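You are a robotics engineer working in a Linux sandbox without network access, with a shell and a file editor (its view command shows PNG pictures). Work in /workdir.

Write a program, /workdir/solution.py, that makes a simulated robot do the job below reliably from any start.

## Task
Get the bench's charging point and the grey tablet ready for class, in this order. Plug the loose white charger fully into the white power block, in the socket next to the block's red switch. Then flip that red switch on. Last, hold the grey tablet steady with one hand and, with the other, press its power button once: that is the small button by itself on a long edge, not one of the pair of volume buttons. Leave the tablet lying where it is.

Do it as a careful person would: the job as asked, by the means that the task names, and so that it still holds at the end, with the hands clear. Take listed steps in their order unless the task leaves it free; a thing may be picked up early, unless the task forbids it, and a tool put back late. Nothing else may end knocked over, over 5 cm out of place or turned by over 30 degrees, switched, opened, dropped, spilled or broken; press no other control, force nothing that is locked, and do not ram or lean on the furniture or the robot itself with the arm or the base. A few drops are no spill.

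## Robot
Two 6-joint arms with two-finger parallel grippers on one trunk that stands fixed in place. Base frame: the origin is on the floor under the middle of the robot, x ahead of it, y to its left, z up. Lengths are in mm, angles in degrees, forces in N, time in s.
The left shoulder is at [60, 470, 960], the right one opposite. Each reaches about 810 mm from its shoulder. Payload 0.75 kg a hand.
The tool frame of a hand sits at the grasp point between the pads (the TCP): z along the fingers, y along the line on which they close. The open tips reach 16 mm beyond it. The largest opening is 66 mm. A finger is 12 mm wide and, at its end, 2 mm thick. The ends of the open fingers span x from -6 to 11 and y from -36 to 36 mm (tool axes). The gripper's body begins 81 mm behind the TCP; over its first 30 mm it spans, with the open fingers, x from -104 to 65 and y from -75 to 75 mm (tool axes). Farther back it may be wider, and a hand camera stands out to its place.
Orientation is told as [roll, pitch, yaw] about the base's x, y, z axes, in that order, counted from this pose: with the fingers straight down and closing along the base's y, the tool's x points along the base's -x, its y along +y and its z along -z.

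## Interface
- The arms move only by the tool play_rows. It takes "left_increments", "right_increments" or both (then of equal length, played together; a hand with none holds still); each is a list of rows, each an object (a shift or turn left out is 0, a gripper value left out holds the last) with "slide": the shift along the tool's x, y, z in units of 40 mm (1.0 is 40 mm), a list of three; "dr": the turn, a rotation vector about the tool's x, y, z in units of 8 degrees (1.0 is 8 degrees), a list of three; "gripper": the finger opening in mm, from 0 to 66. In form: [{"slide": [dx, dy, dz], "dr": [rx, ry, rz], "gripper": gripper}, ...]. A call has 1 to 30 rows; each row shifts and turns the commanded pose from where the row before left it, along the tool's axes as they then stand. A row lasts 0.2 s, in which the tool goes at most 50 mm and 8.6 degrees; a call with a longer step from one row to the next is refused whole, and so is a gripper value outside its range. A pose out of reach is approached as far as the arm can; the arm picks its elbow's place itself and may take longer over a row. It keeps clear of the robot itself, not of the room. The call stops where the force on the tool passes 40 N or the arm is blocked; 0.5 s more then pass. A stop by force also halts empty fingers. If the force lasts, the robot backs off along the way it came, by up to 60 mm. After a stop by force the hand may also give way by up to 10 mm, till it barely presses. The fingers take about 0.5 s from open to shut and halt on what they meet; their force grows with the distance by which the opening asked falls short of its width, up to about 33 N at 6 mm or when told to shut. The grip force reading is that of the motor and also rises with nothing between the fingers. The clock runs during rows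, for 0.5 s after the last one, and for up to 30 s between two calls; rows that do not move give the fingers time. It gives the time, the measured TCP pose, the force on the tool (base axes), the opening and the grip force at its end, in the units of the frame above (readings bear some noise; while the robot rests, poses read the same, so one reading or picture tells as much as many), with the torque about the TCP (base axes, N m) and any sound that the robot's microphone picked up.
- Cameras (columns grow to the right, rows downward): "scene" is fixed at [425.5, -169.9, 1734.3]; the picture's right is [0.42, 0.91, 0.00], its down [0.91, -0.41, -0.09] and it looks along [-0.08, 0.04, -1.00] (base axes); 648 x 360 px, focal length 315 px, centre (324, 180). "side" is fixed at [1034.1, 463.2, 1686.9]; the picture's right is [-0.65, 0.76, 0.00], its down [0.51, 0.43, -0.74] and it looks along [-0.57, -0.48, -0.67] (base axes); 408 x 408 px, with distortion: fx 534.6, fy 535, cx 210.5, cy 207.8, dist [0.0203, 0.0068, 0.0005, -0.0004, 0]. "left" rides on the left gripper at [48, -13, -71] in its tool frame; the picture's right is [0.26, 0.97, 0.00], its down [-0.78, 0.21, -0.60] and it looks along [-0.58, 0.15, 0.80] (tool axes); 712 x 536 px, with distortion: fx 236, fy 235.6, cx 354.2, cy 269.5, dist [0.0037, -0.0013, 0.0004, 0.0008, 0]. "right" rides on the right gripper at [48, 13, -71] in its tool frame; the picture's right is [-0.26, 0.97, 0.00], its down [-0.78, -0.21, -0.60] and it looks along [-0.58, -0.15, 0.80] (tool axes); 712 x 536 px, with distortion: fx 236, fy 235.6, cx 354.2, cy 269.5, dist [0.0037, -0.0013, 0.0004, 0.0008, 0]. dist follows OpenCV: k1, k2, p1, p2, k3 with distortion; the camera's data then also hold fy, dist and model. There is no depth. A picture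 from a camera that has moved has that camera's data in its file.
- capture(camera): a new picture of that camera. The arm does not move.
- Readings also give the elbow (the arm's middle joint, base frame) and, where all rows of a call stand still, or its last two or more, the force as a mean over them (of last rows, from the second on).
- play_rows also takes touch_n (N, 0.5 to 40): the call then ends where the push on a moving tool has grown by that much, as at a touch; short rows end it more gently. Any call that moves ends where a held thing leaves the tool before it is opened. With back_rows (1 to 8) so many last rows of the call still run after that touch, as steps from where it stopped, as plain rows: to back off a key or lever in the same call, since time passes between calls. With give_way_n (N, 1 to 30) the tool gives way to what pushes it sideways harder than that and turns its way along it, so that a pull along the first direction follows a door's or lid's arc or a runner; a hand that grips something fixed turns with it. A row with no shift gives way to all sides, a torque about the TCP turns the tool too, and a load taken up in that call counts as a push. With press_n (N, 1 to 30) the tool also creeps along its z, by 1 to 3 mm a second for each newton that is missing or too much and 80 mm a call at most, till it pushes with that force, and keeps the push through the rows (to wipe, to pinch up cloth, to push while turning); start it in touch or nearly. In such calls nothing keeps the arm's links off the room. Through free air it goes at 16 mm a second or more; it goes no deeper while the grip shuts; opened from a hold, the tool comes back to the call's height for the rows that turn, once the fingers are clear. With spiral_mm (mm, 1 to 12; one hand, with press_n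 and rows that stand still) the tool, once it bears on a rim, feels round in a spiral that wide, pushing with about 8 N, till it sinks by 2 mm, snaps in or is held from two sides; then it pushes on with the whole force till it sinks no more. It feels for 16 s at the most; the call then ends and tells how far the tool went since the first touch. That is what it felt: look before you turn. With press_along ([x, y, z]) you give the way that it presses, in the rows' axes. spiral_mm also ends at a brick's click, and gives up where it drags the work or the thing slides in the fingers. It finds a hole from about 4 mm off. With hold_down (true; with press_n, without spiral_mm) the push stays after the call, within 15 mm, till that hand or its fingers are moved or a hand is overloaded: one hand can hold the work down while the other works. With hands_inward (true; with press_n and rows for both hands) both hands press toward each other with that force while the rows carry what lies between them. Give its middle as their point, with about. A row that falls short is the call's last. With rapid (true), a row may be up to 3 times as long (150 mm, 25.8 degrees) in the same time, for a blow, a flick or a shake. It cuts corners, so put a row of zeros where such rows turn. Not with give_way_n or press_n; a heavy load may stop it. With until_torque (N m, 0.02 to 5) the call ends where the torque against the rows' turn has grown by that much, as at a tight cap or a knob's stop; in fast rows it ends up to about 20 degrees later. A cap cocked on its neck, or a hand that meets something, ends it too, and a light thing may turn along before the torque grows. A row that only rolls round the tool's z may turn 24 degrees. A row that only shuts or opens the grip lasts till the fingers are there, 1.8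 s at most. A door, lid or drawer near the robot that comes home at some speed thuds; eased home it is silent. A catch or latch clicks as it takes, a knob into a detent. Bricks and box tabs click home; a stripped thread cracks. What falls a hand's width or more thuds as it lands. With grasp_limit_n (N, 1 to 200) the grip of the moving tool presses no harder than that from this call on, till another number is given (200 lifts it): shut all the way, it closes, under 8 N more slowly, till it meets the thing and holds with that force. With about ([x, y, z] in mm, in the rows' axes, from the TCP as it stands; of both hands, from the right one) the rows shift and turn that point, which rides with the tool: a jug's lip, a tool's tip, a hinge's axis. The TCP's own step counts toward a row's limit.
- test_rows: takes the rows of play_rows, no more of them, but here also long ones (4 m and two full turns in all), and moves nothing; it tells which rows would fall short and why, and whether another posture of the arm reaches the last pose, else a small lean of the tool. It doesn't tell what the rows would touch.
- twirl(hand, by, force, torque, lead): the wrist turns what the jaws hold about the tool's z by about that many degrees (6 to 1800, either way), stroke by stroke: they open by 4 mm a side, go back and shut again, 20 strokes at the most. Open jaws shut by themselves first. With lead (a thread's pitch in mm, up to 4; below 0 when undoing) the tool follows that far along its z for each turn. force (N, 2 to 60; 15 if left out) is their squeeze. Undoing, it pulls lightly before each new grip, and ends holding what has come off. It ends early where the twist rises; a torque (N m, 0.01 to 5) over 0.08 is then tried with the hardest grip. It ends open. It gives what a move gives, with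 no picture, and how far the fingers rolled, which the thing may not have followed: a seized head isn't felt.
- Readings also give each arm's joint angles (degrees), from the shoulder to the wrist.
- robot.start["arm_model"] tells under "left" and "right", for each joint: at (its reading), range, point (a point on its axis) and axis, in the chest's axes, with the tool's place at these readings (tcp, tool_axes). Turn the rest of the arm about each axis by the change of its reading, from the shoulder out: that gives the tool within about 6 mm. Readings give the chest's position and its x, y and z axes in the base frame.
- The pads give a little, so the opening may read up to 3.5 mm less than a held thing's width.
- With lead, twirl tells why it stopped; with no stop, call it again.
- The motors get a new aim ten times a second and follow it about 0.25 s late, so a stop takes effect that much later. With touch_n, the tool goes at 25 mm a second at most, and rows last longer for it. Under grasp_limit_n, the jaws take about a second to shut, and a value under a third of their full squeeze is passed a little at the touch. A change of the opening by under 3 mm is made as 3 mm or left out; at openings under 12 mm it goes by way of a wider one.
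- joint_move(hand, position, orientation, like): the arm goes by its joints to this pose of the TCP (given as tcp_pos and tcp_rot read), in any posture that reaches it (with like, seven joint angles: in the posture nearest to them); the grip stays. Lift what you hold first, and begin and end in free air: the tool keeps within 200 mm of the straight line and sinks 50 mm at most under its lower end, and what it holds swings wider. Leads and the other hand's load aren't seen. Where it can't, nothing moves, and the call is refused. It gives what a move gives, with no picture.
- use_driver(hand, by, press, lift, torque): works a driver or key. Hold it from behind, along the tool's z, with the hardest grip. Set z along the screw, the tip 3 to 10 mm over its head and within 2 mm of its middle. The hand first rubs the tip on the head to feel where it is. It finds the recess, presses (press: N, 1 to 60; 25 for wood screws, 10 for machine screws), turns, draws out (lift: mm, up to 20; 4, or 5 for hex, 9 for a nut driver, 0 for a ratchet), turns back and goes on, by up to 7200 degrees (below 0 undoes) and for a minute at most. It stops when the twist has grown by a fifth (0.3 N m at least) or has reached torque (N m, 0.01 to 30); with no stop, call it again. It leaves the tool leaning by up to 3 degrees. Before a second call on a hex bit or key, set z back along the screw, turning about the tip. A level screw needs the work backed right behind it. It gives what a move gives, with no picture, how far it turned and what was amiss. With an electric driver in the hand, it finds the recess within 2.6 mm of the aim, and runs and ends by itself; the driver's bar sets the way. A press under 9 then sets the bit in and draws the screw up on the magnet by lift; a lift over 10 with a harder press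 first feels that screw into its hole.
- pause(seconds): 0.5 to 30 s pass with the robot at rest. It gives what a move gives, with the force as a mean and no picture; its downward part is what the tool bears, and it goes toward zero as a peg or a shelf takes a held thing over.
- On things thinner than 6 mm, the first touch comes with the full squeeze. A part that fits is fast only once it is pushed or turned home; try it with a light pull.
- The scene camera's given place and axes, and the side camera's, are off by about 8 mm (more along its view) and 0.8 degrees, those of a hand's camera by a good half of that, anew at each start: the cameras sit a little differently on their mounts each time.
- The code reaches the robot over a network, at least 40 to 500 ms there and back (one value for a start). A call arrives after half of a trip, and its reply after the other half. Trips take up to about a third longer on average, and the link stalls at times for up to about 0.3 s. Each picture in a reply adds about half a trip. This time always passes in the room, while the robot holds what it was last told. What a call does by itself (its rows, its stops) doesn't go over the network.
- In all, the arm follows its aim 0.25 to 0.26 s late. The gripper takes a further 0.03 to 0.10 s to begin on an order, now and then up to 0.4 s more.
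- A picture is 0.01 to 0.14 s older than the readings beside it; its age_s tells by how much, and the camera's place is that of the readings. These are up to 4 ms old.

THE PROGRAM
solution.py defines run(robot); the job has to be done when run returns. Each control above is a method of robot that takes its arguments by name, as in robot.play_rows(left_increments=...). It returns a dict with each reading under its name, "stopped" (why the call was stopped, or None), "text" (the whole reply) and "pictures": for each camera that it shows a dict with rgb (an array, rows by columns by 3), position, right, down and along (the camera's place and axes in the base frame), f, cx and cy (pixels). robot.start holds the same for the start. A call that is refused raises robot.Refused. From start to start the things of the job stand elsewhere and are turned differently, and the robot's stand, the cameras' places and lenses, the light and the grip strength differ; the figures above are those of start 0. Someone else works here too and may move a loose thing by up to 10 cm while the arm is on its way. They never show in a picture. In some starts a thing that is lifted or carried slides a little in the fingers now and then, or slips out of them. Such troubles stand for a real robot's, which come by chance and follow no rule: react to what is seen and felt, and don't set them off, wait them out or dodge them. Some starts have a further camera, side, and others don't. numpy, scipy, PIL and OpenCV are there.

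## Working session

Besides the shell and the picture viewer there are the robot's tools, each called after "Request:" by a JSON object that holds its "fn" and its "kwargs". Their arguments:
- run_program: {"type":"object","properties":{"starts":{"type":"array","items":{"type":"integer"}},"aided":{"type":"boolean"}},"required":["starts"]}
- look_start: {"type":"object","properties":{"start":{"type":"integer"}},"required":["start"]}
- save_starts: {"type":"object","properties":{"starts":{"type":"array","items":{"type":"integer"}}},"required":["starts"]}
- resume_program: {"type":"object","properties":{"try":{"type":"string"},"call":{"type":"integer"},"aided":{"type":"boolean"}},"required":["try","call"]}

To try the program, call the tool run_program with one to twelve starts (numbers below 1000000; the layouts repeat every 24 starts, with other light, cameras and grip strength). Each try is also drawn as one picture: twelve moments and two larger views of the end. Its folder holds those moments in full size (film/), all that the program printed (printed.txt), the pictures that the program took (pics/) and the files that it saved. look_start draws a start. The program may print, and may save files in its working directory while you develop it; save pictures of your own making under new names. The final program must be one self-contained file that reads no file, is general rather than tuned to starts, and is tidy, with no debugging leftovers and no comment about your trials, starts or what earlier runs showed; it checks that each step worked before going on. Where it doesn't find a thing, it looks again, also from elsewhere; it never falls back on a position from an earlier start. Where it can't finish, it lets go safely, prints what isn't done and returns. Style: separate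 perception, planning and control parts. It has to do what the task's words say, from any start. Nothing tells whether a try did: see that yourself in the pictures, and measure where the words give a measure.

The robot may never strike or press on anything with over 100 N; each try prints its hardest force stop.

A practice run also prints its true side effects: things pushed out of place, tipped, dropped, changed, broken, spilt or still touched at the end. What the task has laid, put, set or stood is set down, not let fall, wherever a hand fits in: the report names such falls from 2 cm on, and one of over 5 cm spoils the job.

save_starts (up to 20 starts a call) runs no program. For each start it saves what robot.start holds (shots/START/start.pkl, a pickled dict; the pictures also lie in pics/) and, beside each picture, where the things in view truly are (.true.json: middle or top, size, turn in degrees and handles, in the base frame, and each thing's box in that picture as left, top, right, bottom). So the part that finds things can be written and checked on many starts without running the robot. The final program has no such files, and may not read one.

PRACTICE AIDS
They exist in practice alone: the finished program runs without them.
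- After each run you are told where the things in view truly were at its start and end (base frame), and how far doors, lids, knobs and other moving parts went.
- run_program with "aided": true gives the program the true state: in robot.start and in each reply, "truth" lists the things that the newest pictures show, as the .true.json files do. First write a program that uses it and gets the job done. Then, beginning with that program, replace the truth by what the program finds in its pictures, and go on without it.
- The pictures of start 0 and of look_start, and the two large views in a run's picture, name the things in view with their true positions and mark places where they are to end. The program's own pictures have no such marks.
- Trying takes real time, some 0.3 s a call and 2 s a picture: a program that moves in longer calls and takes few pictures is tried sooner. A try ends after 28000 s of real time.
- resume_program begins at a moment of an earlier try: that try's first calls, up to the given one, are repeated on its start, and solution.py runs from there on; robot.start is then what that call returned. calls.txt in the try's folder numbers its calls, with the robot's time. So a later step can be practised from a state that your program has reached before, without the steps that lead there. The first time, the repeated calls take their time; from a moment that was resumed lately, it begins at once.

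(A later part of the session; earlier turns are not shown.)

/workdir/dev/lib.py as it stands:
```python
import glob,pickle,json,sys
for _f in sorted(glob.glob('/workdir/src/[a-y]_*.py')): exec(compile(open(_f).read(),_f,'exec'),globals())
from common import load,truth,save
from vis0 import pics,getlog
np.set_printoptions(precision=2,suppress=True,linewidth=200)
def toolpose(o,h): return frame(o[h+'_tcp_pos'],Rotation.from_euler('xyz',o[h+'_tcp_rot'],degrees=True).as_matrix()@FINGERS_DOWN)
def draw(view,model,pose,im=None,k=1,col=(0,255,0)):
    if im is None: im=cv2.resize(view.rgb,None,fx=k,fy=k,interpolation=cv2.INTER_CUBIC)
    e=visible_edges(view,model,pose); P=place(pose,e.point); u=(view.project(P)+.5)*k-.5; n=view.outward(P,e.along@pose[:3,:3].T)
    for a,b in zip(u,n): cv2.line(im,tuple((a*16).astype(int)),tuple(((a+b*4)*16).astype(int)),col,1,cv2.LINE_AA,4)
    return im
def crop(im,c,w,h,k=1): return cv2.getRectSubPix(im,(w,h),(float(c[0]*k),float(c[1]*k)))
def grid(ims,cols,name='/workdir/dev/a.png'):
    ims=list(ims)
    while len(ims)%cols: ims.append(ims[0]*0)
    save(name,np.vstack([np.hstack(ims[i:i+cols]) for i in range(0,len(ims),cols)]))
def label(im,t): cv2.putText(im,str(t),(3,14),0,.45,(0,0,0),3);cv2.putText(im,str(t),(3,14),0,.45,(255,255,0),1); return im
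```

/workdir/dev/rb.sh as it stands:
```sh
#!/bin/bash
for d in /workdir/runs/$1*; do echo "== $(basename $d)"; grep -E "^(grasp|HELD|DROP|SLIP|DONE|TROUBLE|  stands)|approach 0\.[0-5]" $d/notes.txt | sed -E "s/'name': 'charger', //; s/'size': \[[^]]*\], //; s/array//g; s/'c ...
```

Request:
{"fn": "run_program", "kwargs": {"starts": [113,114,129,119], "aided": true}}

```text
start 113: the program ran to its end; ended at 413 s after 227 calls; force stops 0; side effects: none; picture: runs/070_start113/film.png
truly, at the start (base frame, mm): charger middle [362.0, -39.0, 736.0], turned -40.0 degrees; desk socket middle [627.0, -235.0, 746.0], turned -90.0 degrees; power block switch middle [547.0, -230.0, 748.0], turned to -12.0 degrees (shut -12.0, open 12.0); tablet middle [340.0, 120.0, 710.0], turned 90.0 degrees; grey tablet power button middle [418.0, 52.0, 712.0], slid to -0.0 (shut 0.0, open 0.0); charging plug middle [465.0, 101.0, 708.0], turned 0.0 degrees; charging lead middle [490.0, -23.0, 711.0]
truly, at the end (base frame, mm): charger middle [627.0, -235.0, 771.0], turned -90.0 degrees; desk socket middle [627.0, -235.0, 746.0], turned -90.0 degrees; power block switch middle [547.0, -230.0, 748.0], turned to -12.0 degrees (shut -12.0, open 12.0); tablet middle [340.0, 120.0, 710.0], turned 90.0 degrees; grey tablet power button middle [418.0, 52.0, 712.0], slid to -0.0 (shut 0.0, open 0.0); tablet middle [510.0, 615.0, 710.0], turned 176.0 degrees; charging plug middle [465.0, 101.0, 708.0], turned 2.0 degrees
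truly, parts that move: power block switch turns from -12 (shut) to 12 (open) degrees: -12 at the start, -12 to -12 on the way, -12 at the end; grey tablet power button slides from 0 (shut) to 0 (open) mm: -0 at the start, -0 to -0 on the way, -0 at the end; spray bottle trigger turns from 0 (shut) to 20 (open) degrees: -0 at the start, -0 to -0 on the way, -0 at the end; grey tablet volume down button slides from 0 (shut) to 0 (open) mm: -0 at the start, -0 to -0 on the way, -0 at the end; grey tablet volume up button slides from 0 (shut) to 0 (open) mm: -0 at the start, -0 to -0 on the way, -0 at the end
The charger slipped in the fingers; taking it anew.
The charger slipped in the fingers; taking it anew.

start 114: the program ran to its end; ended at 328 s after 179 calls; force stops 0; side effects: none; picture: runs/070_start114/film.png
truly, at the start (base frame, mm): charger middle [306.0, -75.0, 736.0], turned -6.0 degrees; desk socket middle [577.0, -235.0, 746.0], turned -90.0 degrees; power block switch middle [497.0, -230.0, 748.0], turned to -12.0 degrees (shut -12.0, open 12.0); tablet middle [290.0, 120.0, 710.0], turned 90.0 degrees; charging plug middle [415.0, 101.0, 708.0], turned 0.0 degrees; charging lead middle [416.0, -15.0, 710.0]; spray bottle trigger middle [730.0, 63.0, 930.0], turned to -0.0 degrees (shut 0.0, open 20.0); spray bottle middle [730.0, 100.0, 840.0], turned 90.0 degrees
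truly, at the end (base frame, mm): charger middle [577.0, -234.0, 771.0], turned -90.0 degrees; desk socket middle [577.0, -235.0, 746.0], turned -90.0 degrees; power block switch middle [497.0, -230.0, 748.0], turned to -12.0 degrees (shut -12.0, open 12.0); tablet middle [290.0, 120.0, 710.0], turned 90.0 degrees; tablet middle [460.0, 615.0, 710.0], turned 176.0 degrees; charging plug middle [415.0, 101.0, 708.0], turned 3.0 degrees; highlighter middle [671.0, 315.0, 713.0], turned 95.0 degrees; pen middle [680.0, 375.0, 710.0], turned -4.0 degrees; notebook middle [675.0, 500.0, 711.0], turned -93.0 degrees
truly, parts that move: power block switch turns from -12 (shut) to 12 (open) degrees: -12 at the start, -12 to -12 on the way, -12 at the end; spray bottle trigger turns from 0 (shut) to 20 (open) degrees: -0 at the start, -0 to -0 on the way, -0 at the end; grey tablet power button slides from 0 (shut) to 0 (open) mm: -0 at the start, -0 to -0 on the way, -0 at the end; grey tablet volume down button slides from 0 (shut) to 0 (open) mm: -0 at the start, -0 to -0 on the way, -0 at the end; grey tablet volume up button slides from 0 (shut) to 0 (open) mm: -0 at the start, -0 to -0 on the way, -0 at the end
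The charger slipped in the fingers; taking it anew.
The charger slipped in the fingers; taking it anew.
The fingers cannot get round the charger where it seems to lie.

start 129: the program ran to its end; ended at 433 s after 238 calls; force stops 0; side effects: none; picture: runs/070_start129/film.png
truly, at the start (base frame, mm): charger middle [239.0, -68.0, 737.0], turned -127.0 degrees; desk socket middle [577.0, -235.0, 746.0], turned -90.0 degrees; power block switch middle [497.0, -230.0, 748.0], turned to -12.0 degrees (shut -12.0, open 12.0); tablet middle [290.0, 120.0, 710.0], turned 90.0 degrees; grey tablet power button middle [368.0, 52.0, 712.0], slid to -0.0 (shut 0.0, open 0.0); charging plug middle [415.0, 101.0, 708.0], turned 0.0 degrees; charging lead middle [432.0, -61.0, 710.0]; spray bottle trigger middle [730.0, 63.0, 930.0], turned to -0.0 degrees (shut 0.0, open 20.0); spray bottle middle [730.0, 100.0, 840.0], turned 90.0 degrees
truly, at the end (base frame, mm): charger middle [577.0, -234.0, 771.0], turned -90.0 degrees; desk socket middle [577.0, -235.0, 746.0], turned -90.0 degrees; power block switch middle [497.0, -230.0, 748.0], turned to -12.0 degrees (shut -12.0, open 12.0); tablet middle [290.0, 120.0, 710.0], turned 90.0 degrees; tablet middle [460.0, 615.0, 710.0], turned 176.0 degrees; charging plug middle [416.0, 101.0, 708.0], turned -6.0 degrees; charging lead middle [459.0, -93.0, 716.0]; highlighter middle [671.0, 315.0, 713.0], turned 95.0 degrees; pen middle [680.0, 375.0, 710.0], turned -4.0 degrees; notebook middle [675.0, 500.0, 711.0], turned -93.0 degrees
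truly, parts that move: power block switch turns from -12 (shut) to 12 (open) degrees: -12 at the start, -12 to -12 on the way, -12 at the end; grey tablet power button slides from 0 (shut) to 0 (open) mm: -0 at the start, -0 to -0 on the way, -0 at the end; spray bottle trigger turns from 0 (shut) to 20 (open) degrees: -0 at the start, -0 to -0 on the way, -0 at the end; grey tablet volume down button slides from 0 (shut) to 0 (open) mm: -0 at the start, -0 to -0 on the way, -0 at the end; grey tablet volume up button slides from 0 (shut) to 0 (open) mm: -0 at the start, -0 to -0 on the way, -0 at the end
The charger slipped in the fingers; taking it anew.
The charger slipped in the fingers; taking it anew.
The charger slipped in the fingers; taking it anew.

start 119: the program ran to its end; ended at 2066 s after 416 calls; force stops 0; side effects: none; picture: runs/070_start119/film.png
truly, at the start (base frame, mm): charger middle [305.0, -56.0, 736.0], turned 108.0 degrees; desk socket middle [627.0, -185.0, 746.0], turned -90.0 degrees; power block switch middle [547.0, -180.0, 748.0], turned to -12.0 degrees (shut -12.0, open 12.0); tablet middle [340.0, 170.0, 710.0], turned 90.0 degrees; grey tablet power button middle [418.0, 102.0, 712.0], slid to -0.0 (shut 0.0, open 0.0); charging plug middle [465.0, 151.0, 708.0], turned 0.0 degrees; charging lead middle [491.0, -56.0, 710.0]
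truly, at the end (base frame, mm): charger middle [390.0, -157.0, 720.0], turned -121.0 degrees; desk socket middle [627.0, -185.0, 746.0], turned -90.0 degrees; power block switch middle [547.0, -180.0, 748.0], turned to -12.0 degrees (shut -12.0, open 12.0); tablet middle [340.0, 170.0, 710.0], turned 90.0 degrees; charging lead middle [514.0, -26.0, 710.0]; grey tablet volume down button middle [306.0, 102.0, 712.0], slid to -0.0 (shut 0.0, open 0.0); grey tablet volume up button middle [284.0, 102.0, 712.0], slid to -0.0 (shut 0.0, open 0.0); charging plug middle [465.0, 151.0, 708.0], turned -1.0 degrees; tablet middle [510.0, 665.0, 710.0], turned 176.0 degrees
truly, parts that move: power block switch turns from -12 (shut) to 12 (open) degrees: -12 at the start, -12 to -12 on the way, -12 at the end; grey tablet power button slides from 0 (shut) to 0 (open) mm: -0 at the start, -0 to -0 on the way, -0 at the end; spray bottle trigger turns from 0 (shut) to 20 (open) degrees: -0 at the start, -0 to -0 on the way, -0 at the end; grey tablet volume down button slides from 0 (shut) to 0 (open) mm: -0 at the start, -0 to -0 on the way, -0 at the end; grey tablet volume up button slides from 0 (shut) to 0 (open) mm: -0 at the start, -0 to -0 on the way, -0 at the end
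The charger slipped in the fingers; taking it anew.
The fingers cannot get round the charger where it seems to lie.
The fingers cannot get round the charger where it seems to lie.
The fingers cannot get round the charger where it seems to lie.
The fingers cannot get round the charger where it seems to lie.
The fingers cannot get round the charger where it seems to lie.
The fingers cannot get round the charger where it seems to lie.
TROUBLE the charger was not found
```

```bash
cd /workdir; cat src/m_plan.py
```

```text
# ======================================================================================
# Planning
# ======================================================================================

class Kinematics:
    """One arm's joints, from the model that the robot hands over at the start."""

    JOINTS = [0, 1, 3, 4, 5, 6]

    def __init__(self, start, hand):
        model = start["arm_model"][hand]
        chest = frame(start["chest position"], np.array(start["chest axes"]).T)
        self.zero = np.array(model["at"])[self.JOINTS]
        self.limits = np.array(model["range"])[self.JOINTS]
        self.points = place(chest, np.array(model["point"])[self.JOINTS])
        axes = unit(np.array(model["axis"])[self.JOINTS] @ chest[:3, :3].T)
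        self.axes, self.crosses = axes, np.cross(np.eye(3), axes[:, None])
        self.tool = chest @ frame(model["tcp"], Rotation.from_matrix(np.array(model["tool_axes"]).T).as_matrix())
        self.shoulder = self.points[1]

    def links(self, joints):
        """For each joint, how far all that follows it has moved from its place at the start."""
        moved, links = np.eye(4), []
        for angle, cross, point in zip(np.radians(joints - self.zero), self.crosses, self.points):
            rotation = np.eye(3) + np.sin(angle) * cross + (1 - np.cos(angle)) * cross @ cross
            moved = moved @ frame(point - rotation @ point, rotation)
            links.append(moved)
        return np.array(links)

    def forward(self, joints):
        return self.links(joints)[-1] @ self.tool

    def solve(self, pose, joints):
        """The joint angles near the given ones that reach the pose, or None."""
        joints, lever = np.array(joints, float), 200.0
        for _ in range(40):
            links = self.links(joints)
            tool = links[-1] @ self.tool
            twist = Rotation.from_matrix(pose[:3, :3] @ tool[:3, :3].T).as_rotvec()
            error = np.r_[pose[:3, 3] - tool[:3, 3], lever * twist]
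            if norm(error) < 0.02:
                return joints
            axes = np.einsum("nij,nj->ni", links[:, :3, :3], self.axes)
            points = np.einsum("nij,nj->ni", links[:, :3, :3], self.points) + links[:, :3, 3]
            slopes = np.hstack([np.cross(axes, tool[:3, 3] - points), lever * axes]).T
            change = np.degrees(np.linalg.solve(slopes.T @ slopes + 9 * np.eye(6), slopes.T @ error))
            joints += change * min(1.0, 15.0 / np.abs(change).max())
        return None

    def margin(self, joints):
        """Degrees left to the nearest joint limit, a straight elbow or a straight wrist."""
        if joints is None:
            return -1.0
        return min((joints - self.limits[:, 0]).min(), (self.limits[:, 1] - joints).min(),
                   joints[2] - 16.0, joints[4] - 8.0)

    def posture(self, pose):
        """The joint angles at a pose, with the elbow up and the forearm not rolled over."""
        wrist = place(pose, [0, 0, -200.0]) - self.shoulder
        joints = np.array([heading(wrist) * np.sign(self.axes[0, 2]), 35.0, 75.0, 0.0, 70.0, 0.0])
        twist = inv(self.forward(joints)) @ pose
        joints[5] = heading(twist[:3, 0]) * np.sign(self.axes[5] @ self.tool[:3, 2])
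        joints = self.solve(pose, joints)
        if joints is not None:
            joints[5] = (joints[5] + 180) % 360 - 180
        return joints


class JointOffsets:
    """How far the joints truly stand from their readings, learnt from things that are seen to stand level."""

    def __init__(self, kinematics):
        self.kinematics = kinematics
        self.values = np.zeros(6)
        self.doubt = np.diag(np.array([1.0, 0.5, 0.8, 3.0, 2.0, 2.5]) ** 2)

    def learn(self, readings, relative, spread, height):
        """Take in the pose of a level thing relative to the tool, with its spread and its known height."""
        def miss(values):
            pose = self.kinematics.forward(readings + values) @ relative
            return np.r_[np.degrees(pose[2, :2]), pose[2, 3] - height]

        error = miss(self.values)
        slopes = np.column_stack([(miss(self.values + 0.01 * axis) - error) / 0.01 for axis in np.eye(6)])
        noise = np.diag((1.5 * spread[[4, 3, 2]]) ** 2 + np.array([0.5, 0.5, 5.0]) ** 2)
        gain = self.doubt @ slopes.T @ inv(slopes @ self.doubt @ slopes.T + noise)
        self.values = self.values - gain @ error
        self.doubt = self.doubt - gain @ slopes @ self.doubt


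def hand_axes(yaw, lean=0.0):
    """Fingers down and leaning toward the yaw direction, with the camera behind and below them."""
    return turn(Z, yaw) @ turn(Y, -lean) @ FINGERS_DOWN


def route(kinematics, joints, target, stride):
    """Joint angles, one set a row, that take the tool along a straight line to the target, or None."""
    start = kinematics.forward(joints)
    distance, angle = gap(start, target)
    goal = kinematics.solve(target, joints) if angle < 20 and distance < 120 else kinematics.posture(target)
    if goal is None:
        return None
    count = int(max(distance / stride, angle / 6.0, np.abs(goal - joints).max() / 7.0)) + 1
    path = []
    for share in np.arange(1, count + 1) / count:
        blend = joints + share * (goal - joints)
        pose = kinematics.forward(blend)
        pose[:3, 3] = start[:3, 3] + share * (target[:3, 3] - start[:3, 3])
        solved = kinematics.solve(pose, blend)
        path.append(solved if kinematics.margin(solved) > -4 and np.abs(solved - blend).max() < 45 else blend)
    return path


# The open hand's bulk in the tool's axes, as balls (middle and radius).
HAND = np.array([(x, y, 16, 2) for x in (-6, 11) for y in (-36, 36)] + [(0, y, -50, 22) for y in (-48, 48)]
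                + [(x, y, -96, 18) for x in (-25, 25) for y in (-62, 62)] + [(48, y, -71, 24) for y in (-13, 13)]
                + [(-80, y, -100, 30) for y in (-12, 12)] + [(0, 0, z, 50) for z in (-150, -200)], float)
# The same bulk, more roughly, for keeping the two hands apart.
HAND_BALLS = np.array([(-80.0, 0, -100, 32), (0, -50, -96, 34), (0, 0, -96, 34), (0, 50, -96, 34), (0, 0, -150, 45)])
OPEN, BEST_LEAN = 66.0, 40.0
PADS = np.array([3.3, 0.0, 10.0])
TIP_LOWER, TIP_UPPER = FINGER_TIP * [1, 0, 1]
STAND_FRONT, STAND_TOP = 185.0, 835.0


def hand_clearance(tool, floor, block=None):
    """How far the hand stays above a level, from the robot's stand and from the block."""
    points = place(tool, HAND[:, :3])
    to_stand = norm(np.maximum(points[:, ::2] - [STAND_FRONT, STAND_TOP], 0), axis=1)
    to_block = to_stand if block is None else block_distance(block, points)
    return (np.min([points[:, 2] - floor, to_stand, to_block], 0) - HAND[:, 3]).min()


def hand_gap(tool, other):
    centres, radii = HAND_BALLS[:, :3], HAND_BALLS[:, 3]
    return (norm(place(tool, centres)[:, None] - place(other, centres), axis=2) - radii - radii[:, None]).min()


def with_point_at(axes, point, where):
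    """The tool pose with these axes that brings a point of the hand to a place."""
    return frame(where - axes @ point, axes)


def backed(tool, distance, rise=0.0):
    return shifted(tool @ frame([0, 0, -distance]), rise * Z)


def best_of(options):
    """The plan with the highest merit among (merit, plan) pairs, or None."""
    return max(options, key=itemgetter(0), default=(0, None))[1]


def ease(kinematics, poses):
    """The smallest joint margin over some poses."""
    return min(kinematics.margin(kinematics.posture(pose)) for pose in poses)


def plan_view(kinematics, point, distance, yaw=None, lean=10.0):
    """A tool pose, as near to the wished yaw and lean as can be, whose camera sees a point from a distance."""
    outward = heading(point - kinematics.shoulder)
    options = []
    for swing, extra in product((0, -20, 20, -40, 40), (0, 10, 20, 30)):
        axes = hand_axes((outward if yaw is None else yaw) + swing, lean + extra)
        tool = with_point_at(axes, np.array([48.0, 0, -71]) + distance * unit([-0.16, 0, 1]), point)
        margin = ease(kinematics, [tool])
        if margin > 0 and hand_clearance(tool, BENCH + 80) > 15:
            options.append((min(margin, 8) - 0.1 * (abs(swing) + extra), tool))
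    return best_of(options)


def pivoting(start, end, point):
    """Poses from one to the other, between which a point of the hand keeps to a straight line."""
    twist = step_between(start, end)[3:]
    count = int(norm(twist) / 7) + 1
    return [with_point_at(start[:3, :3] @ turn(twist, share), point,
                          (1 - share) * place(start, point) + share * place(end, point))
            for share in np.arange(1, count + 1) / count]


def side_grasp(lean=BEST_LEAN, skew=0.0):
    """The tool's pose on the charger, with the pads on its broad sides and the camera away from the lead."""
    return with_point_at(hand_axes(180 + skew, lean), PADS, -4 * Z)


def front_grasp(lean, skew):
    """The tool's pose on the charger that lies on a broad side, with the pads on its narrow sides below the lead."""
    return with_point_at(turn(Y, skew) @ hand_axes(90, lean), PADS, np.array([0.0, -5.0, -10.0]))


def lean_of(hold):
    return np.degrees(np.arctan2(-hold[2, 0], -hold[2, 2]))


def squared(hold):
    """The charger's pose in the hand once the pads lie flat on two of its faces."""
    return aligned(shifted(hold, -hold[1, 3] * Y), Y)


def entry_pose(block, yaw, sway):
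    """The charger with its pins' tips at the holes, leaning toward the switch's end of the block."""
    return block @ frame(rotation=turn(Y, -sway) @ turn(Z, yaw)) @ frame(-PIN_TIPS)


def plan_sway(kinematics, block, yaw, tool, least=0.0):
    """The least lean of the held charger with which the arm has reach to spare at the socket, or None."""
    for sway in np.arange(least, 10.1, 1.0):
        entry = entry_pose(block, yaw, sway) @ tool
        if ease(kinematics, [shifted(entry, -13 * Z), shifted(entry, 35 * Z)]) > 4.5:
            return sway
    return None


def rate_grasp(kinematics, block, tool):
    """How easily the hand gets to a pose and away again; below 0 where it cannot."""
    clearance = min(hand_clearance(pose, BENCH, block) for pose in (tool, backed(tool, 65, 15)))
    margin = ease(kinematics, [tool, backed(tool, 65, 15), backed(tool, 0, 70)]) if clearance > 6 else -1.0
    return min(margin, 8) + 0.4 * min(clearance, 20) if margin > 0 else -1.0


def plugging_grasps(charger):
    """The grasps with which the charger can be plugged in from where it rests, each with how well it is liked."""
    if charger[2, 2] > 0.95:
        return [(0.1 * lean - 0.3 * abs(skew), side_grasp(lean, skew))
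                for lean, skew in product(range(-40, 45, 5), (0, -7, 7, -14, 14))]
    if charger[2, 1] < -0.9:
        return [(-0.3 * abs(skew), front_grasp(lean, skew)) for lean, skew in product((45, 50), (0, -7, 7, -14, 14))]
    return []


def grasps_from_above(charger, skews=(0, -12, 12), cants=(0,)):
    """Grasps on the charger however it lies, each with how well it is liked; they miss the lead."""
    up = charger[2, :3]
    for across, lean, skew, cant in product((Y, -Y, X, -X), (0, -20, 20, -45, 45), skews, cants):
        if abs(across @ up) < 0.72:
            along = turn(across, lean) @ unit(across * (across @ up) - up)
            spot = np.array([0, -7 * along[1], -10]) if across[0] else -4 * Z
            if across[1] or along[2] > -0.78:
                axes = np.column_stack([np.cross(across, along), across, along]) @ turn(X, cant)
                yield -0.3 * (abs(skew) + abs(cant)), with_point_at(turn(up, skew) @ axes, PADS, spot)


def reachable(kinematics, block, charger, grasps):
    """Those grasps that the hand gets to with the charger in this pose, each with its merit."""
    rated = [(rate_grasp(kinematics, block, charger @ grasp), liking, grasp) for liking, grasp in grasps
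             if (charger @ grasp)[2, 2] < -0.6]
    return [(merit + liking, grasp) for merit, liking, grasp in rated if merit > 0]


def plan_grasp(kinematics, block, charger):
    """The tool's pose on the charger with which to take it for plugging in, or None."""
    return best_of(reachable(kinematics, block, charger, plugging_grasps(charger)))


def free_spots(overview, block):
    """Places on the bench beyond the block's end, each with a merit for the room round it."""
    points = place(block, list(product((-230, -260, -290), (-15, 10, 35, 60), [0]))) * [1, 1, 0] + BENCH * Z
    return list(zip(0.3 * np.minimum(free_room(overview, points), 70), points))


def plan_rest(kinematics, spots, yaw, tool):
    """A pose in which the held charger can stand while the hand shifts its grasp, or None."""
    options = []
    for merit, spot in spots:
        rest = resting(STANDING, spot, yaw)
        margin = ease(kinematics, [rest @ tool, backed(rest @ tool, 0, 70), rest @ side_grasp()])
        if margin > 0:
            options.append((min(margin, 12) + merit, rest))
    return best_of(options)


def next_way(charger):
    """The way of resting that is a quarter turn nearer to the broad side from which it can be plugged in.

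    A fallen charger is not stood up again, for it does not stay on its pins.
    """
    return ON_BROAD if abs(charger[2, 2]) > 0.7 or charger[2, 1] < -0.7 else ON_TOP


def rate_onward(kinematics, block, charger):
    """How easily a resting charger can be taken for plugging in or for its next quarter turn."""
    up = next_way(charger)[2]
    grasps = plugging_grasps(charger) or [pair for pair in grasps_from_above(charger) if up @ pair[1][:3, 2] < -0.6]
    return max((merit for merit, _ in reachable(kinematics, block, charger, grasps)), default=-10.0)


def plan_righting(kinematics, block, charger, spots, lead_yaw):
    """A grasp on a charger that lies badly and a better pose in which to put it down, or None.

    It gets its next quarter turn where one grasp can do that, else it is laid so that the next one can.
    """
    spot = best_of((merit + 0.05 * norm(spot - kinematics.shoulder), spot) for merit, spot in spots)
    grasps = (reachable(kinematics, block, charger, grasps_from_above(charger))
              or reachable(kinematics, block, charger, grasps_from_above(charger, (0, -20, 20), (0, -18, 18))))
    for way in (next_way(charger), aligned(charger, Z)[:3, :3]):
        options = []
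        for yaw in range(0, 360, 20):
            rest = resting(way, spot, yaw)
            both = reachable(kinematics, block, rest, grasps)
            if both:
                merit, grasp = max(both, key=itemgetter(0))
                merit += rate_onward(kinematics, block, rest) + 3 * rest[:3, 0] @ turn(Z, lead_yaw)[:, 0]
                options.append((merit, (grasp, rest)))
        if options:
            return best_of(options)
    return None


def plan_poke(kinematics, point, tip, yaw, lean, swings=(0,), sways=(0, -8, 8, -16, 16), other_hand=None):
    """A tool pose that has a point of the fingertips at a place, with about this yaw and lean, or None."""
    options = []
    for extra, swing, sway in product((0, -4, 4, 8, 12), swings, sways):
        tool = with_point_at(turn(Z, yaw + swing) @ turn(X, sway) @ hand_axes(0, lean + extra), tip, point)
        room = 30.0 if other_hand is None else min(hand_gap(tool, other_hand), 30.0)
        margin = ease(kinematics, [tool, backed(tool, 0, 60)]) if room > 12 else -1.0
        if margin > 0:
            merit = min(margin, 12) + 0.3 * room - 0.4 * abs(extra) - 0.15 * abs(sway) - 0.1 * abs(swing)
            options.append((merit, tool))
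    return best_of(options)


def plan_drag(kinematics, block, charger):
    """Two poses between which the shut fingertips draw the charger toward the free bench, or None."""
    middle = charger[:3, 3]
    top = middle + (middle[2] - underside(charger) - 6) * Z
    tool = plan_poke(kinematics, top, TIP_LOWER, heading(top - kinematics.shoulder), 25.0)
    if tool is None or underside(charger) > BENCH + 20:
        return None
    return tool, shifted(tool, 65 * unit((place(block, [-230, 130, 0]) - middle) * [1, 1, 0]))


# A press has the tool's pose at the button and its way for each mm inward (both in the tablet's axes),
# and the joints' turns for each mm.
Press = namedtuple("Press", "tool way turns")


def plan_stroke(kinematics, tool, inward):
    """The joints' turns that take the fingertips 1 mm inward, and the way that these then go.

    The wrist turns about as it will give under the push, so that the fingers do not skid. The shoulder
    and the elbow are left out, for their friction would make them bounce on a button.
    """
    joints = kinematics.posture(tool)
    tips = [[place(kinematics.forward(joints + side * axis), TIP_UPPER) for axis in np.eye(6)] for side in (0.5, -0.5)]
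    slopes = np.subtract(*tips)
    turns = np.array([1.0, 0.0, 0.0, 0.7, 0.7, 0.0]) * (slopes @ inward)
    turns /= turns @ slopes @ inward
    return turns, turns @ slopes


def plan_press(kinematics, tablet, button, other_hand):
    """How to press a button on the tablet's -y edge with the shut fingers, as upright as can be, or None."""
    spot = np.array([button + 0.7, -TABLET_HALF[1] - 1.5, -BUTTON_DEPTH - 1.6])
    for lean in range(7, 45, 3):
        options = []
        for sway in (0, 8, 16, 24):
            axes = levelled(tablet)[:3, :3] @ turn(X, lean) @ turn(Y, -sway) @ hand_axes(90)
            tool = with_point_at(axes, TIP_UPPER, place(tablet, spot))
            margin = ease(kinematics, [tool, backed(tool, 0, 60)])
            if margin > 4 and hand_gap(tool, other_hand) > 12:
                options.append((min(margin, 9) - 0.1 * sway, tool))
        tool = best_of(options)
        if tool is not None:
            turns, way = plan_stroke(kinematics, tool, tablet[:3, 1])
            note('  presser',lean,tool[:3,2],hand_gap(tool,other_hand),way,turns,kinematics.posture(tool)) #D
            return Press(inv(tablet) @ tool, way @ tablet[:3, :3], turns)
    return None


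def plan_jab(distance):
    """Depths, one a row, that meet a button this far off too slowly to bounce, push it in and come back."""
    approach = np.linspace(0, distance + 1, int(distance / 1.1) + 2)[1:]
    return [*approach, *(distance + np.array([2.8, 5, 7, 7, 2])), 0, -1]
```

```bash
cd /workdir; dev/rb.sh 070; grep -c . runs/070_start119/notes.txt
```

```text
== 070_start113

grasp 19 [370 -37 745] up [ 0 -0 1] -42 z [-0.6 0 -0.8] -> False | true [362, -39, 736] -40.0 0
HELD 61 41.5 -89.0
DROP [ 438.74 -141.1 832.04] { [499, -128, 723], 'yaw': -28, 'tilt': 84, 
SLIP 70
grasp 101 [ 511 -123 723] up [ 0 -1 -0] -31 z [0 1 0] -> [ 0 -1 0] | true [499, -128, 723] -28.0 84 L-5
grasp 199 [ 404 -178 728] up [-0.2 -1 -0 ] -171 z [ 0 0.8 -0.6] -> False | true [397, -168, 724] -169.0 90
HELD 259 156.4 -91.0
DROP [ 603.31 -227.27 827.62] { [623, -247, 776], 'yaw': -167, 'tilt': 90, 
SLIP 268
grasp 273 [ 622 -259 797] up [-0.2 -0.1 1 ] 97 z [ 0.2 -0 -1 ] -> False | true [623, -247, 776] -167.0 90
 approach 0.57 120 [ 1.86 -3.93 3.26 -0.85 0.24 -0.26] [ 0.14 -2.31 -23.26 0.97 0.73 -0.24]
 approach 0.41 120 [ 1.36 0.55 -0.08 -0.63 0.3 -1.23] [-1 1.41 0.73 0.78 0.24 -1.13]
grasp 322 [ 632 -262 774] up [-0.2 -1 -0.1] -170 z [-0.1 0.8 -0.6] -> False | true [623, -247, 776] -167.0 90
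HELD 398 230.0 -97.0
DONE { [627, -235, 771], 'yaw': -90, 'tilt': 0, 
== 070_start114

grasp 19 [311 -75 744] up [-0 -0 1] -3 z [-0.6 0 -0.8] -> False | true [306, -75, 736] -6.0 0
HELD 55 38.0 -87.0
DROP [ 449 -139.68 839.41] { [494, -95, 720], 'yaw': 30, 'tilt': 90, 
SLIP 64
grasp 95 [496 -88 721] up [-0 -1 0] 31 z [ 0 1 -0] -> [ 0 -1 0] | true [494, -95, 720] 30.0 90 L16
grasp 175 [ 353 -177 723] up [-0.1 -1 0.1] -162 z [ 0.2 0.8 -0.6] -> False | true [344, -168, 720] -162.0 90
HELD 249 136.7 -90.0
DROP [ 579.6 -234.87 826.95] { [604, -217, 771], 'yaw': 174, 'tilt': 90, 
SLIP 258
grasp drag 263 [ 609 -223 770] [-0.2 -1 0.1] False [604, -217, 771]
grasp 291 [ 609 -225 776] up [ 0 -1 -0] 174 z [ 0 0.8 -0.6] -> False | true [604, -217, 771] 174.0 90
HELD 345 185.1 -91.0
DONE { [577, -234, 771], 'yaw': -90, 'tilt': 0, 
== 070_start119

grasp 19 [303 -55 744] up [-0 0 1] 107 z [-0.5 0 -0.9] -> False | true [305, -56, 736] 108.0 0
HELD 64 48.4 -91.0
DROP [338.04 -95.8 841.84] { [364, -15, 725], 'yaw': 92, 'tilt': 90, 
SLIP 73
grasp 104 [371 -11 722] up [-0.2 1 -0.1] 94 z [ 0 -0.9 0.4] -> [ 0 1 -0] | true [364, -15, 725] 92.0 90 L-180
grasp 201 [ 398 -168 721] up [-0 1 -0] -150 z [ 0 -0.7 0.7] -> [ 0 0 -1] | true [403, -180, 722] -149.0 90
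 approach 0.56 184 [ 1.91 -0.21 -0.45 0.18 -1.63 -2.39] [-0.35 -2.67 -0.76 -2.97 -0.21 0.74] L180
grasp 315 [ 399 -170 729] up [ 0 -0 -1] -164 z [0 0.7 0.7] -> [ 0 -1 0] | true [400, -174, 736] -165.0 180 L180
grasp 414 [ 396 -166 722] up [ 0 -1 -0] -141 z [ 0 0.8 -0.6] -> False | true [392, -163, 720] -140.0 90
 approach 0.42 165 [ 2.62 -5.49 -2.42 -0.16 -4.69 0.22] [-5.61 1.76 2.8 -2.77 -0.58 3.72]
grasp 485 [ 399 -165 721] up [-0 -1 0] -125 z [ 0 1 -0] -> [ 0 -1 0] | true [393, -164, 720] -124.0 90 L-164
grasp 569 [ 395 -164 721] up [-0 -1 -0] -141 z [ 0 0.8 -0.6] -> False | true [391, -163, 720] -140.0 90
 approach 0.51 166 [-5.16 -3.41 -5.22 -0.18 -5.02 -0.64] [-6.12 -4.71 0.78 -3.93 -0.41 3.61]
 approach 0.36 169 [ 5.93 -0.02 0.55 0.19 -0.5 0.14] [0.45 5.64 0.25 0.16 0.09 0.19]
grasp drag 985 [ 689 -247 726] [-1 0 -0] True [390, -157, 720]
grasp drag 1085 [ 689 -238 726] [ 0.1 -1 0.2] True [390, -157, 720]
grasp drag 1315 [ 767 -246 729] [-0.8 -0.1 0.5] False [390, -157, 720]
grasp drag 1361 [ 763 -249 737] [-1 0 0] False [390, -157, 720]
grasp drag 2693 [242 188 726] [-0.1 -0.2 -1 ] True [390, -157, 720]
grasp 2755 [254 176 728] up [-0 0 -1] -89 z [-0.7 0.2 0.7] -> [-0 0 -1] | true [390, -157, 720] -121.0 90
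 approach 0.48 183 [-5.25 -3.66 -7.11 0.24 -0.47 1.33] [ 7.04 -2.76 -77.62 1.16 -0.11 -0.46]
grasp 3922 [254 129 725] up [ 0 -0 -1] 179 z [0.2 0.7 0.7] -> [ 0 -0 -1] | true [390, -157, 720] -121.0 90
 approach 0.46 184 [-9.08 -2.61 7.74 -0.3 0.79 -0.41] [-20.21 8.73 -76.59 0.5 0.71 -0.47]
grasp 3975 [251 132 745] up [ 0 -0 1] 178 z [ 0.3 -0.7 -0.7] -> [ 0 -0 1] | true [390, -157, 720] -121.0 90
 approach 0.45 158 [-3.08 -2.04 -0.99 -0.17 -0.62 0.18] [ -2.53 4.22 -25.83 0.48 -0.03 -0.35]
grasp drag 4037 [242 137 725] [ 0 1 -0] True [390, -157, 720]
== 070_start129

grasp 19 [243 -65 744] up [ 0 -0 1] -128 z [ 0.5 -0.1 -0.9] -> False | true [239, -68, 737] -127.0 0 L-33 L16
HELD 113 71.4 -87.0
DROP [413.24 -72.24 836.59] { [402, -186, 727], 'yaw': -98, 'tilt': 90, 
SLIP 122
grasp 153 [ 415 -189 726] up [-1 -0 0] -99 z [0.7 0 0.7] -> [ 0 0 -1] | true [402, -186, 727] -98.0 90 L-135
grasp 239 [ 359 -168 727] up [ 0 -0 -1] 79 z [0 0.7 0.7] -> [ 0 -1 0] | true [354, -168, 736] 80.0 180 L-180
grasp 324 [ 358 -165 720] up [ 0 -1 -0] -20 z [ 0.1 0.8 -0.6] -> False | true [351, -173, 720] -18.0 90
HELD 389 231.2 -91.0
DROP [ 561.56 -223.02 846.08] { [624, -244, 787], 'yaw': -145, 'tilt': 180, 
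SLIP 398
grasp 489 [ 629 -246 778] up [-0 -0 -1] -147 z [-0.1 -0.3 0.9] -> [-0 -0 -1] | true [624, -244, 787] -145.0 180
 approach 0.58 192 [ 0.33 0.26 -0.01 -0.88 -0.56 -0.02] [ -0.49 -2.79 -24.07 -0.43 1.14 0.32]
SLIP 543
grasp 575 [ 421 -155 725] up [-0.1 -1 0.1] -157 z [ 0 1 -0.1] -> [ 0 -1 0] | true [414, -146, 722] -153.0 88 L-1
grasp 657 [ 351 -170 721] up [-0 -1 -0] -59 z [ 0 0.8 -0.6] -> False | true [339, -175, 720] -58.0 90
HELD 715 383.0 -91.0
DONE { [577, -234, 771], 'yaw': -90, 'tilt': 0, 
76
```

View /workdir/runs/070_start119/film.png

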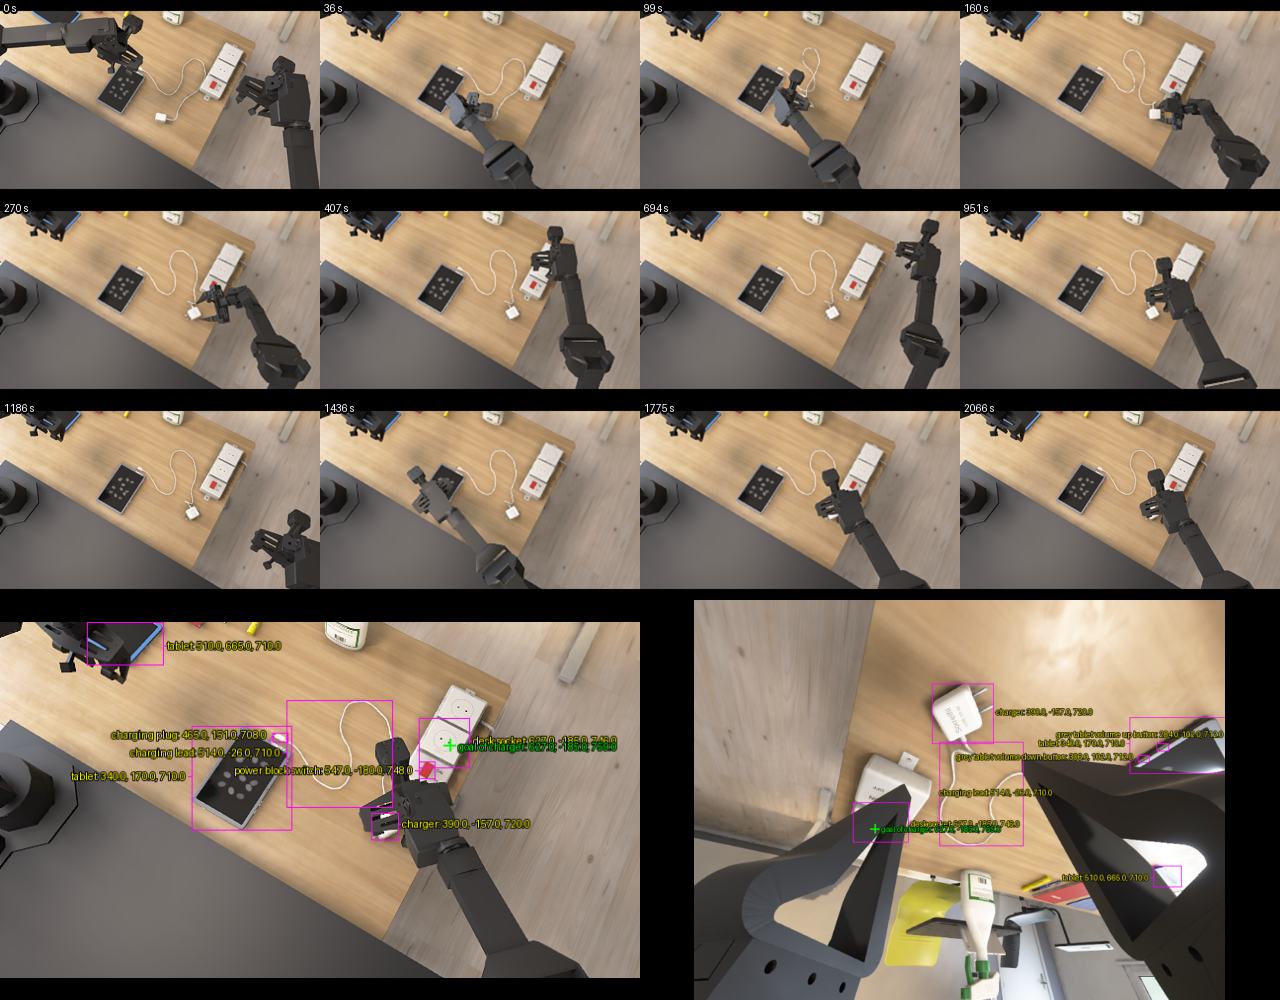

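```bash
cd /workdir; grep -n "" runs/070_start119/notes.txt | sed -n 24,62p | cut -c1-220; cat dev/show.py; cat dev/t58.py
```

```text
24:  approach 0.79 182 [ 0.35  3.94  2.25 -0.38  1.4  -2.41] [ -8.3   -3.48 -74.44  -0.21  -0.01   2.76]
25:  approach 0.69 183 [-0.63 -0.28 -0.18  0.17 -0.27 -1.77] [ -1.76  -2.43 -22.8   -1.23  -0.55   1.29]
26:  approach 0.56 184 [ 1.91 -0.21 -0.45  0.18 -1.63 -2.39] [-0.35 -2.67 -0.76 -2.97 -0.21  0.74]
27:  approach 0.62 184 [-0.57  0.85 -0.23 -0.29 -1.04 -1.64] [ 0.78  1.03  0.39 -1.88  0.29  0.95]
28:  approach 0.61 184 [-0.32 -0.52  0.65  1.01 -0.86 -1.7 ] [-0.83 -0.3  -1.48 -1.55 -1.11  0.68]
29:87 shut t 159.5 [ 402.81 -179.53  741.37] q [  22.1   47.2   95.8   52.7   59.5 -135.6] F [12.8  3.9 -3.9] w 44.0 23.1 
30:  hold 0.68 0.48 [-0.67  0.02 -0.51  0.36 -0.11 -0.36] [ 0.61  6.78 -9.69] [90.26  0.23 -0.23] 90
31:  hold 0.5 0.49 [-1.08 -0.52  0.11 -0.23  0.04 -0.01] [ 1.09  7.33 -9.77] [-179.65   -0.     -0.53] 178
32:  hold 0.51 0.53 [-1.06 -0.01  0.24 -0.16  0.11 -0.02] [ 1.08  7.37 -9.99] [179.72   0.    -0.09] 179
33:98 rest t 174.9 [ 390.48 -151.76  741.49] q [ 58.   59.6  67.  -36.5  86.1 -38.5] F [-12.4 -18.7  10.4] w 44.0 22.3 
34:  stands [ 397.31 -167.06  726.7 ] [-1.54 -0.27  0.3  -0.25 -0.74  0.27] lean 180
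35:grasp 315 [ 399. -170.  729.] up [ 0. -0. -1.] -164 z [0.  0.7 0.7] -> [ 0. -1.  0.] | true [400.0, -174.0, 736.0] -165.0 180
36:  approach 0.84 182 [-0.95  1.59  0.73  1.06  0.09  0.05] [ 11.8   -3.01 -78.69  -0.35   1.9    0.24]
37:  approach 0.84 184 [-0.16 -0.47  0.21  0.91  0.25  0.17] [ -0.15  -0.41 -22.91  -0.06   0.88  -0.11]
38:  approach 0.79 185 [-0.14 -0.15 -0.52  0.47  0.35  0.23] [-0.   -1.55  0.74  0.12  0.38 -0.78]
39:  approach 0.79 184 [-0.1  -0.29  0.01  0.47  0.47 -0.07] [-0.6  -0.08  0.27 -0.57  0.38 -0.02]
40:121 shut t 214.8 [ 402.76 -182.38  743.39] q [ 21.8  43.3 104.7  63.7  50.6  44.3] F [-0.7 -1.7 -0.2] w 43.2 23.0 
41:  hold 0.78 0.78 [ 0.1  -0.   -0.12  0.18  0.31  0.01] [-0.05 -5.09 -9.35] [-179.83   -0.     -0.67] 180
42:  hold 0.73 0.47 [-0.05  0.09  0.45 -0.7   0.03  0.17] [ 0.04 -5.06 -9.86] [-90.52  -0.12  -0.12] 91
43:  hold 0.67 0.44 [-0.06 -0.02 -0.2  -0.21  0.2   0.15] [ 0.08 -5.01 -9.67] [-90.4    0.16   0.16] 91
44:132 rest t 230.2 [ 389.1  -157.26  735.19] q [ 60.9  53.5  83.2 -48.2  71.1 137.4] F [-10.8 -13.8  12.5] w 43.2 23.0 
45:  stands [ 398.7  -168.3   720.93] [-1.61 -0.93  2.62  0.33 -0.21  0.49] lean 180
46:grasp 414 [ 396. -166.  722.] up [ 0. -1. -0.] -141 z [ 0.   0.8 -0.6] -> False | true [392.0, -163.0, 720.0] -140.0 90
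47:  approach 0.89 160 [-1.74  0.52 -0.27  1.29 -2.3  -0.33] [ 10.49   0.52 -80.02  -2.46   1.95   1.1 ]
48:  approach 0.76 162 [ 0.05  1.79 -0.77  0.61 -0.05 -0.52] [  0.7   -0.39 -26.31  -0.38   1.14  -0.34]
49:  approach 0.42 165 [ 2.62 -5.49 -2.42 -0.16 -4.69  0.22] [-5.61  1.76  2.8  -2.77 -0.58  3.72]
50:grasp 485 [ 399. -165.  721.] up [-0. -1.  0.] -125 z [ 0.  1. -0.] -> [ 0. -1.  0.] | true [393.0, -164.0, 720.0] -124.0 90
51:  approach 0.92 162 [ 1.07 -0.06 -0.21  2.12 -1.49  0.33] [  5.28  -4.58 -81.34   0.14  -1.99   1.06]
52:  approach 0.78 156 [-0.7   1.37  0.87  0.28 -0.08  0.13] [ -2.09   0.14 -26.74  -0.17  -0.43  -0.61]
53:  approach 0.8 148 [0.4  1.25 0.33 0.2  0.39 0.8 ] [ 0.41  0.33 -0.88 -0.75  0.14 -0.9 ]
54:161 shut t 305.0 [ 389.17 -158.54  736.32] q [  43.6   40.8   94.7   -3.    44.9 -102. ] F [-6.8 -5.   4.7] w 43.2 22.8 
55:  hold 0.79 0.56 [-0.01 -0.39 -0.52 -0.02  0.49  0.09] [ 0.08 -7.46 -9.08] [-90.02   0.28   0.28] 90
56:  hold 0.82 0.63 [-0.04  0.2   0.12  0.01  0.28  0.11] [ 0.07 -7.66 -9.2 ] [-89.41  -0.15  -0.14] 90
57:166 rest t 310.5 [ 387.92 -155.93  736.23] q [ 43.9  41.   94.4  -2.9  45.1 -85.9] F [-8.5 -6.4  8.3] w 43.2 22.9 
58:  stands [ 396.14 -165.4   718.57] [-1.52  1.43 -1.24 -0.09 -0.06  0.39] lean -164
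59:grasp 569 [ 395. -164.  721.] up [-0. -1. -0.] -141 z [ 0.   0.8 -0.6] -> False | true [391.0, -163.0, 720.0] -140.0 90
60:  approach 0.91 160 [-1.09 -0.39  0.43  1.62 -1.95 -0.38] [  8.61  -0.74 -77.32  -2.03   1.98   1.23]
61:  approach 0.73 162 [ 0.55  0.62  0.92  0.33 -0.13 -0.15] [  0.98   1.76 -24.58  -0.44   0.77   0.19]
62:  approach 0.51 166 [-5.16 -3.41 -5.22 -0.18 -5.02 -0.64] [-6.12 -4.71  0.78 -3.93 -0.41  3.61]
"""show.py run idx... : overlay of the fits made on each hand picture"""
import sys; sys.path.insert(0,'/workdir/dev')
from lib import *
def looks(run):
    L=getlog(run); out=[]; last=None
    for n,o in L:
        if n=='capture': last=o
        elif n=='tag' and o['name']=='look':
            p=dict(last['pictures'][o['hand']]); 
            if isinstance(p['rgb'],bytes): p['rgb']=cv2.imdecode(np.frombuffer(p['rgb'],np.uint8),1)[...,::-1].copy()
            v=View(p,o['pose'],finger_solids(o['tool'],o['opening'])); out.append(dict(view=v,tool=o['tool'],opening=o['opening'],fits=[],reply=last,hand=o['hand']))
        elif n=='tag' and o['name']=='fit' and out: out[-1]['fits'].append(o)
    return out
MODELS=dict(charger_model=charger_model,block_model=block_model(),tablet_model=tablet_model,rocker_model=rocker_model(-12))
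if __name__=='__main__':
    LK=looks(sys.argv[1])
    if len(sys.argv)==2:
        for i,l in enumerate(LK): print(i,l['hand'],l['opening'],[(f['model'][:4],round(f['fit'][1],2)) for f in l['fits']])
        sys.exit()
    ims=[]
    for i in map(int,sys.argv[2:]):
        l=LK[i]; im=l['view'].rgb.copy(); 
        best={}
        for f in l['fits']:
            if f['model'] in MODELS and (f['model'] not in best or f['fit'][1]>best[f['model']]['fit'][1]): best[f['model']]=f
        for f in best.values(): draw(l['view'],MODELS[f['model']],f['fit'][0],im)
        ims.append(label(im,f"{i} {[(m[:4],round(f['fit'][1],2)) for m,f in best.items()]}"))
    grid(ims,2 if len(ims)>1 else 1)
from show import *
LK=looks(sys.argv[1]); ims=[]
for i in range(int(sys.argv[2]),min(int(sys.argv[3]),len(LK))):
    l=LK[i]; im=l['view'].rgb.copy(); fs=[f for f in l['fits'] if f['model']=='charger_model']
    if not fs: continue
    f=max(fs,key=lambda f:(f['fit'][1]-.5)*f['fit'][2]-.1*min(abs(underside(f['fit'][0])-h) for h in (705,756))**2); draw(l['view'],charger_model,f['fit'][0],im)
    blk=[f for l in LK[:i+1] for f in l['fits'] if f['model']=='block_model' and f['fit'][1]>.6][-1]['fit'][0]
    for p in l['view'].project(place(blk,corners(BLOCK_HALF)+BLOCK_MIDDLE)): cv2.circle(im,tuple(p.astype(int)),3,(255,0,255),-1)
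    ims.append(label(cv2.resize(im,None,fx=.65,fy=.65,interpolation=cv2.INTER_AREA),f"{i} {len(fs)} {f['fit'][1]:.2f} {f['fit'][2]} {f['fit'][0][2].round(1)} {f['fit'][0][:2,3].round()}"))
print(len(LK)); grid(ims[:9],3)
```

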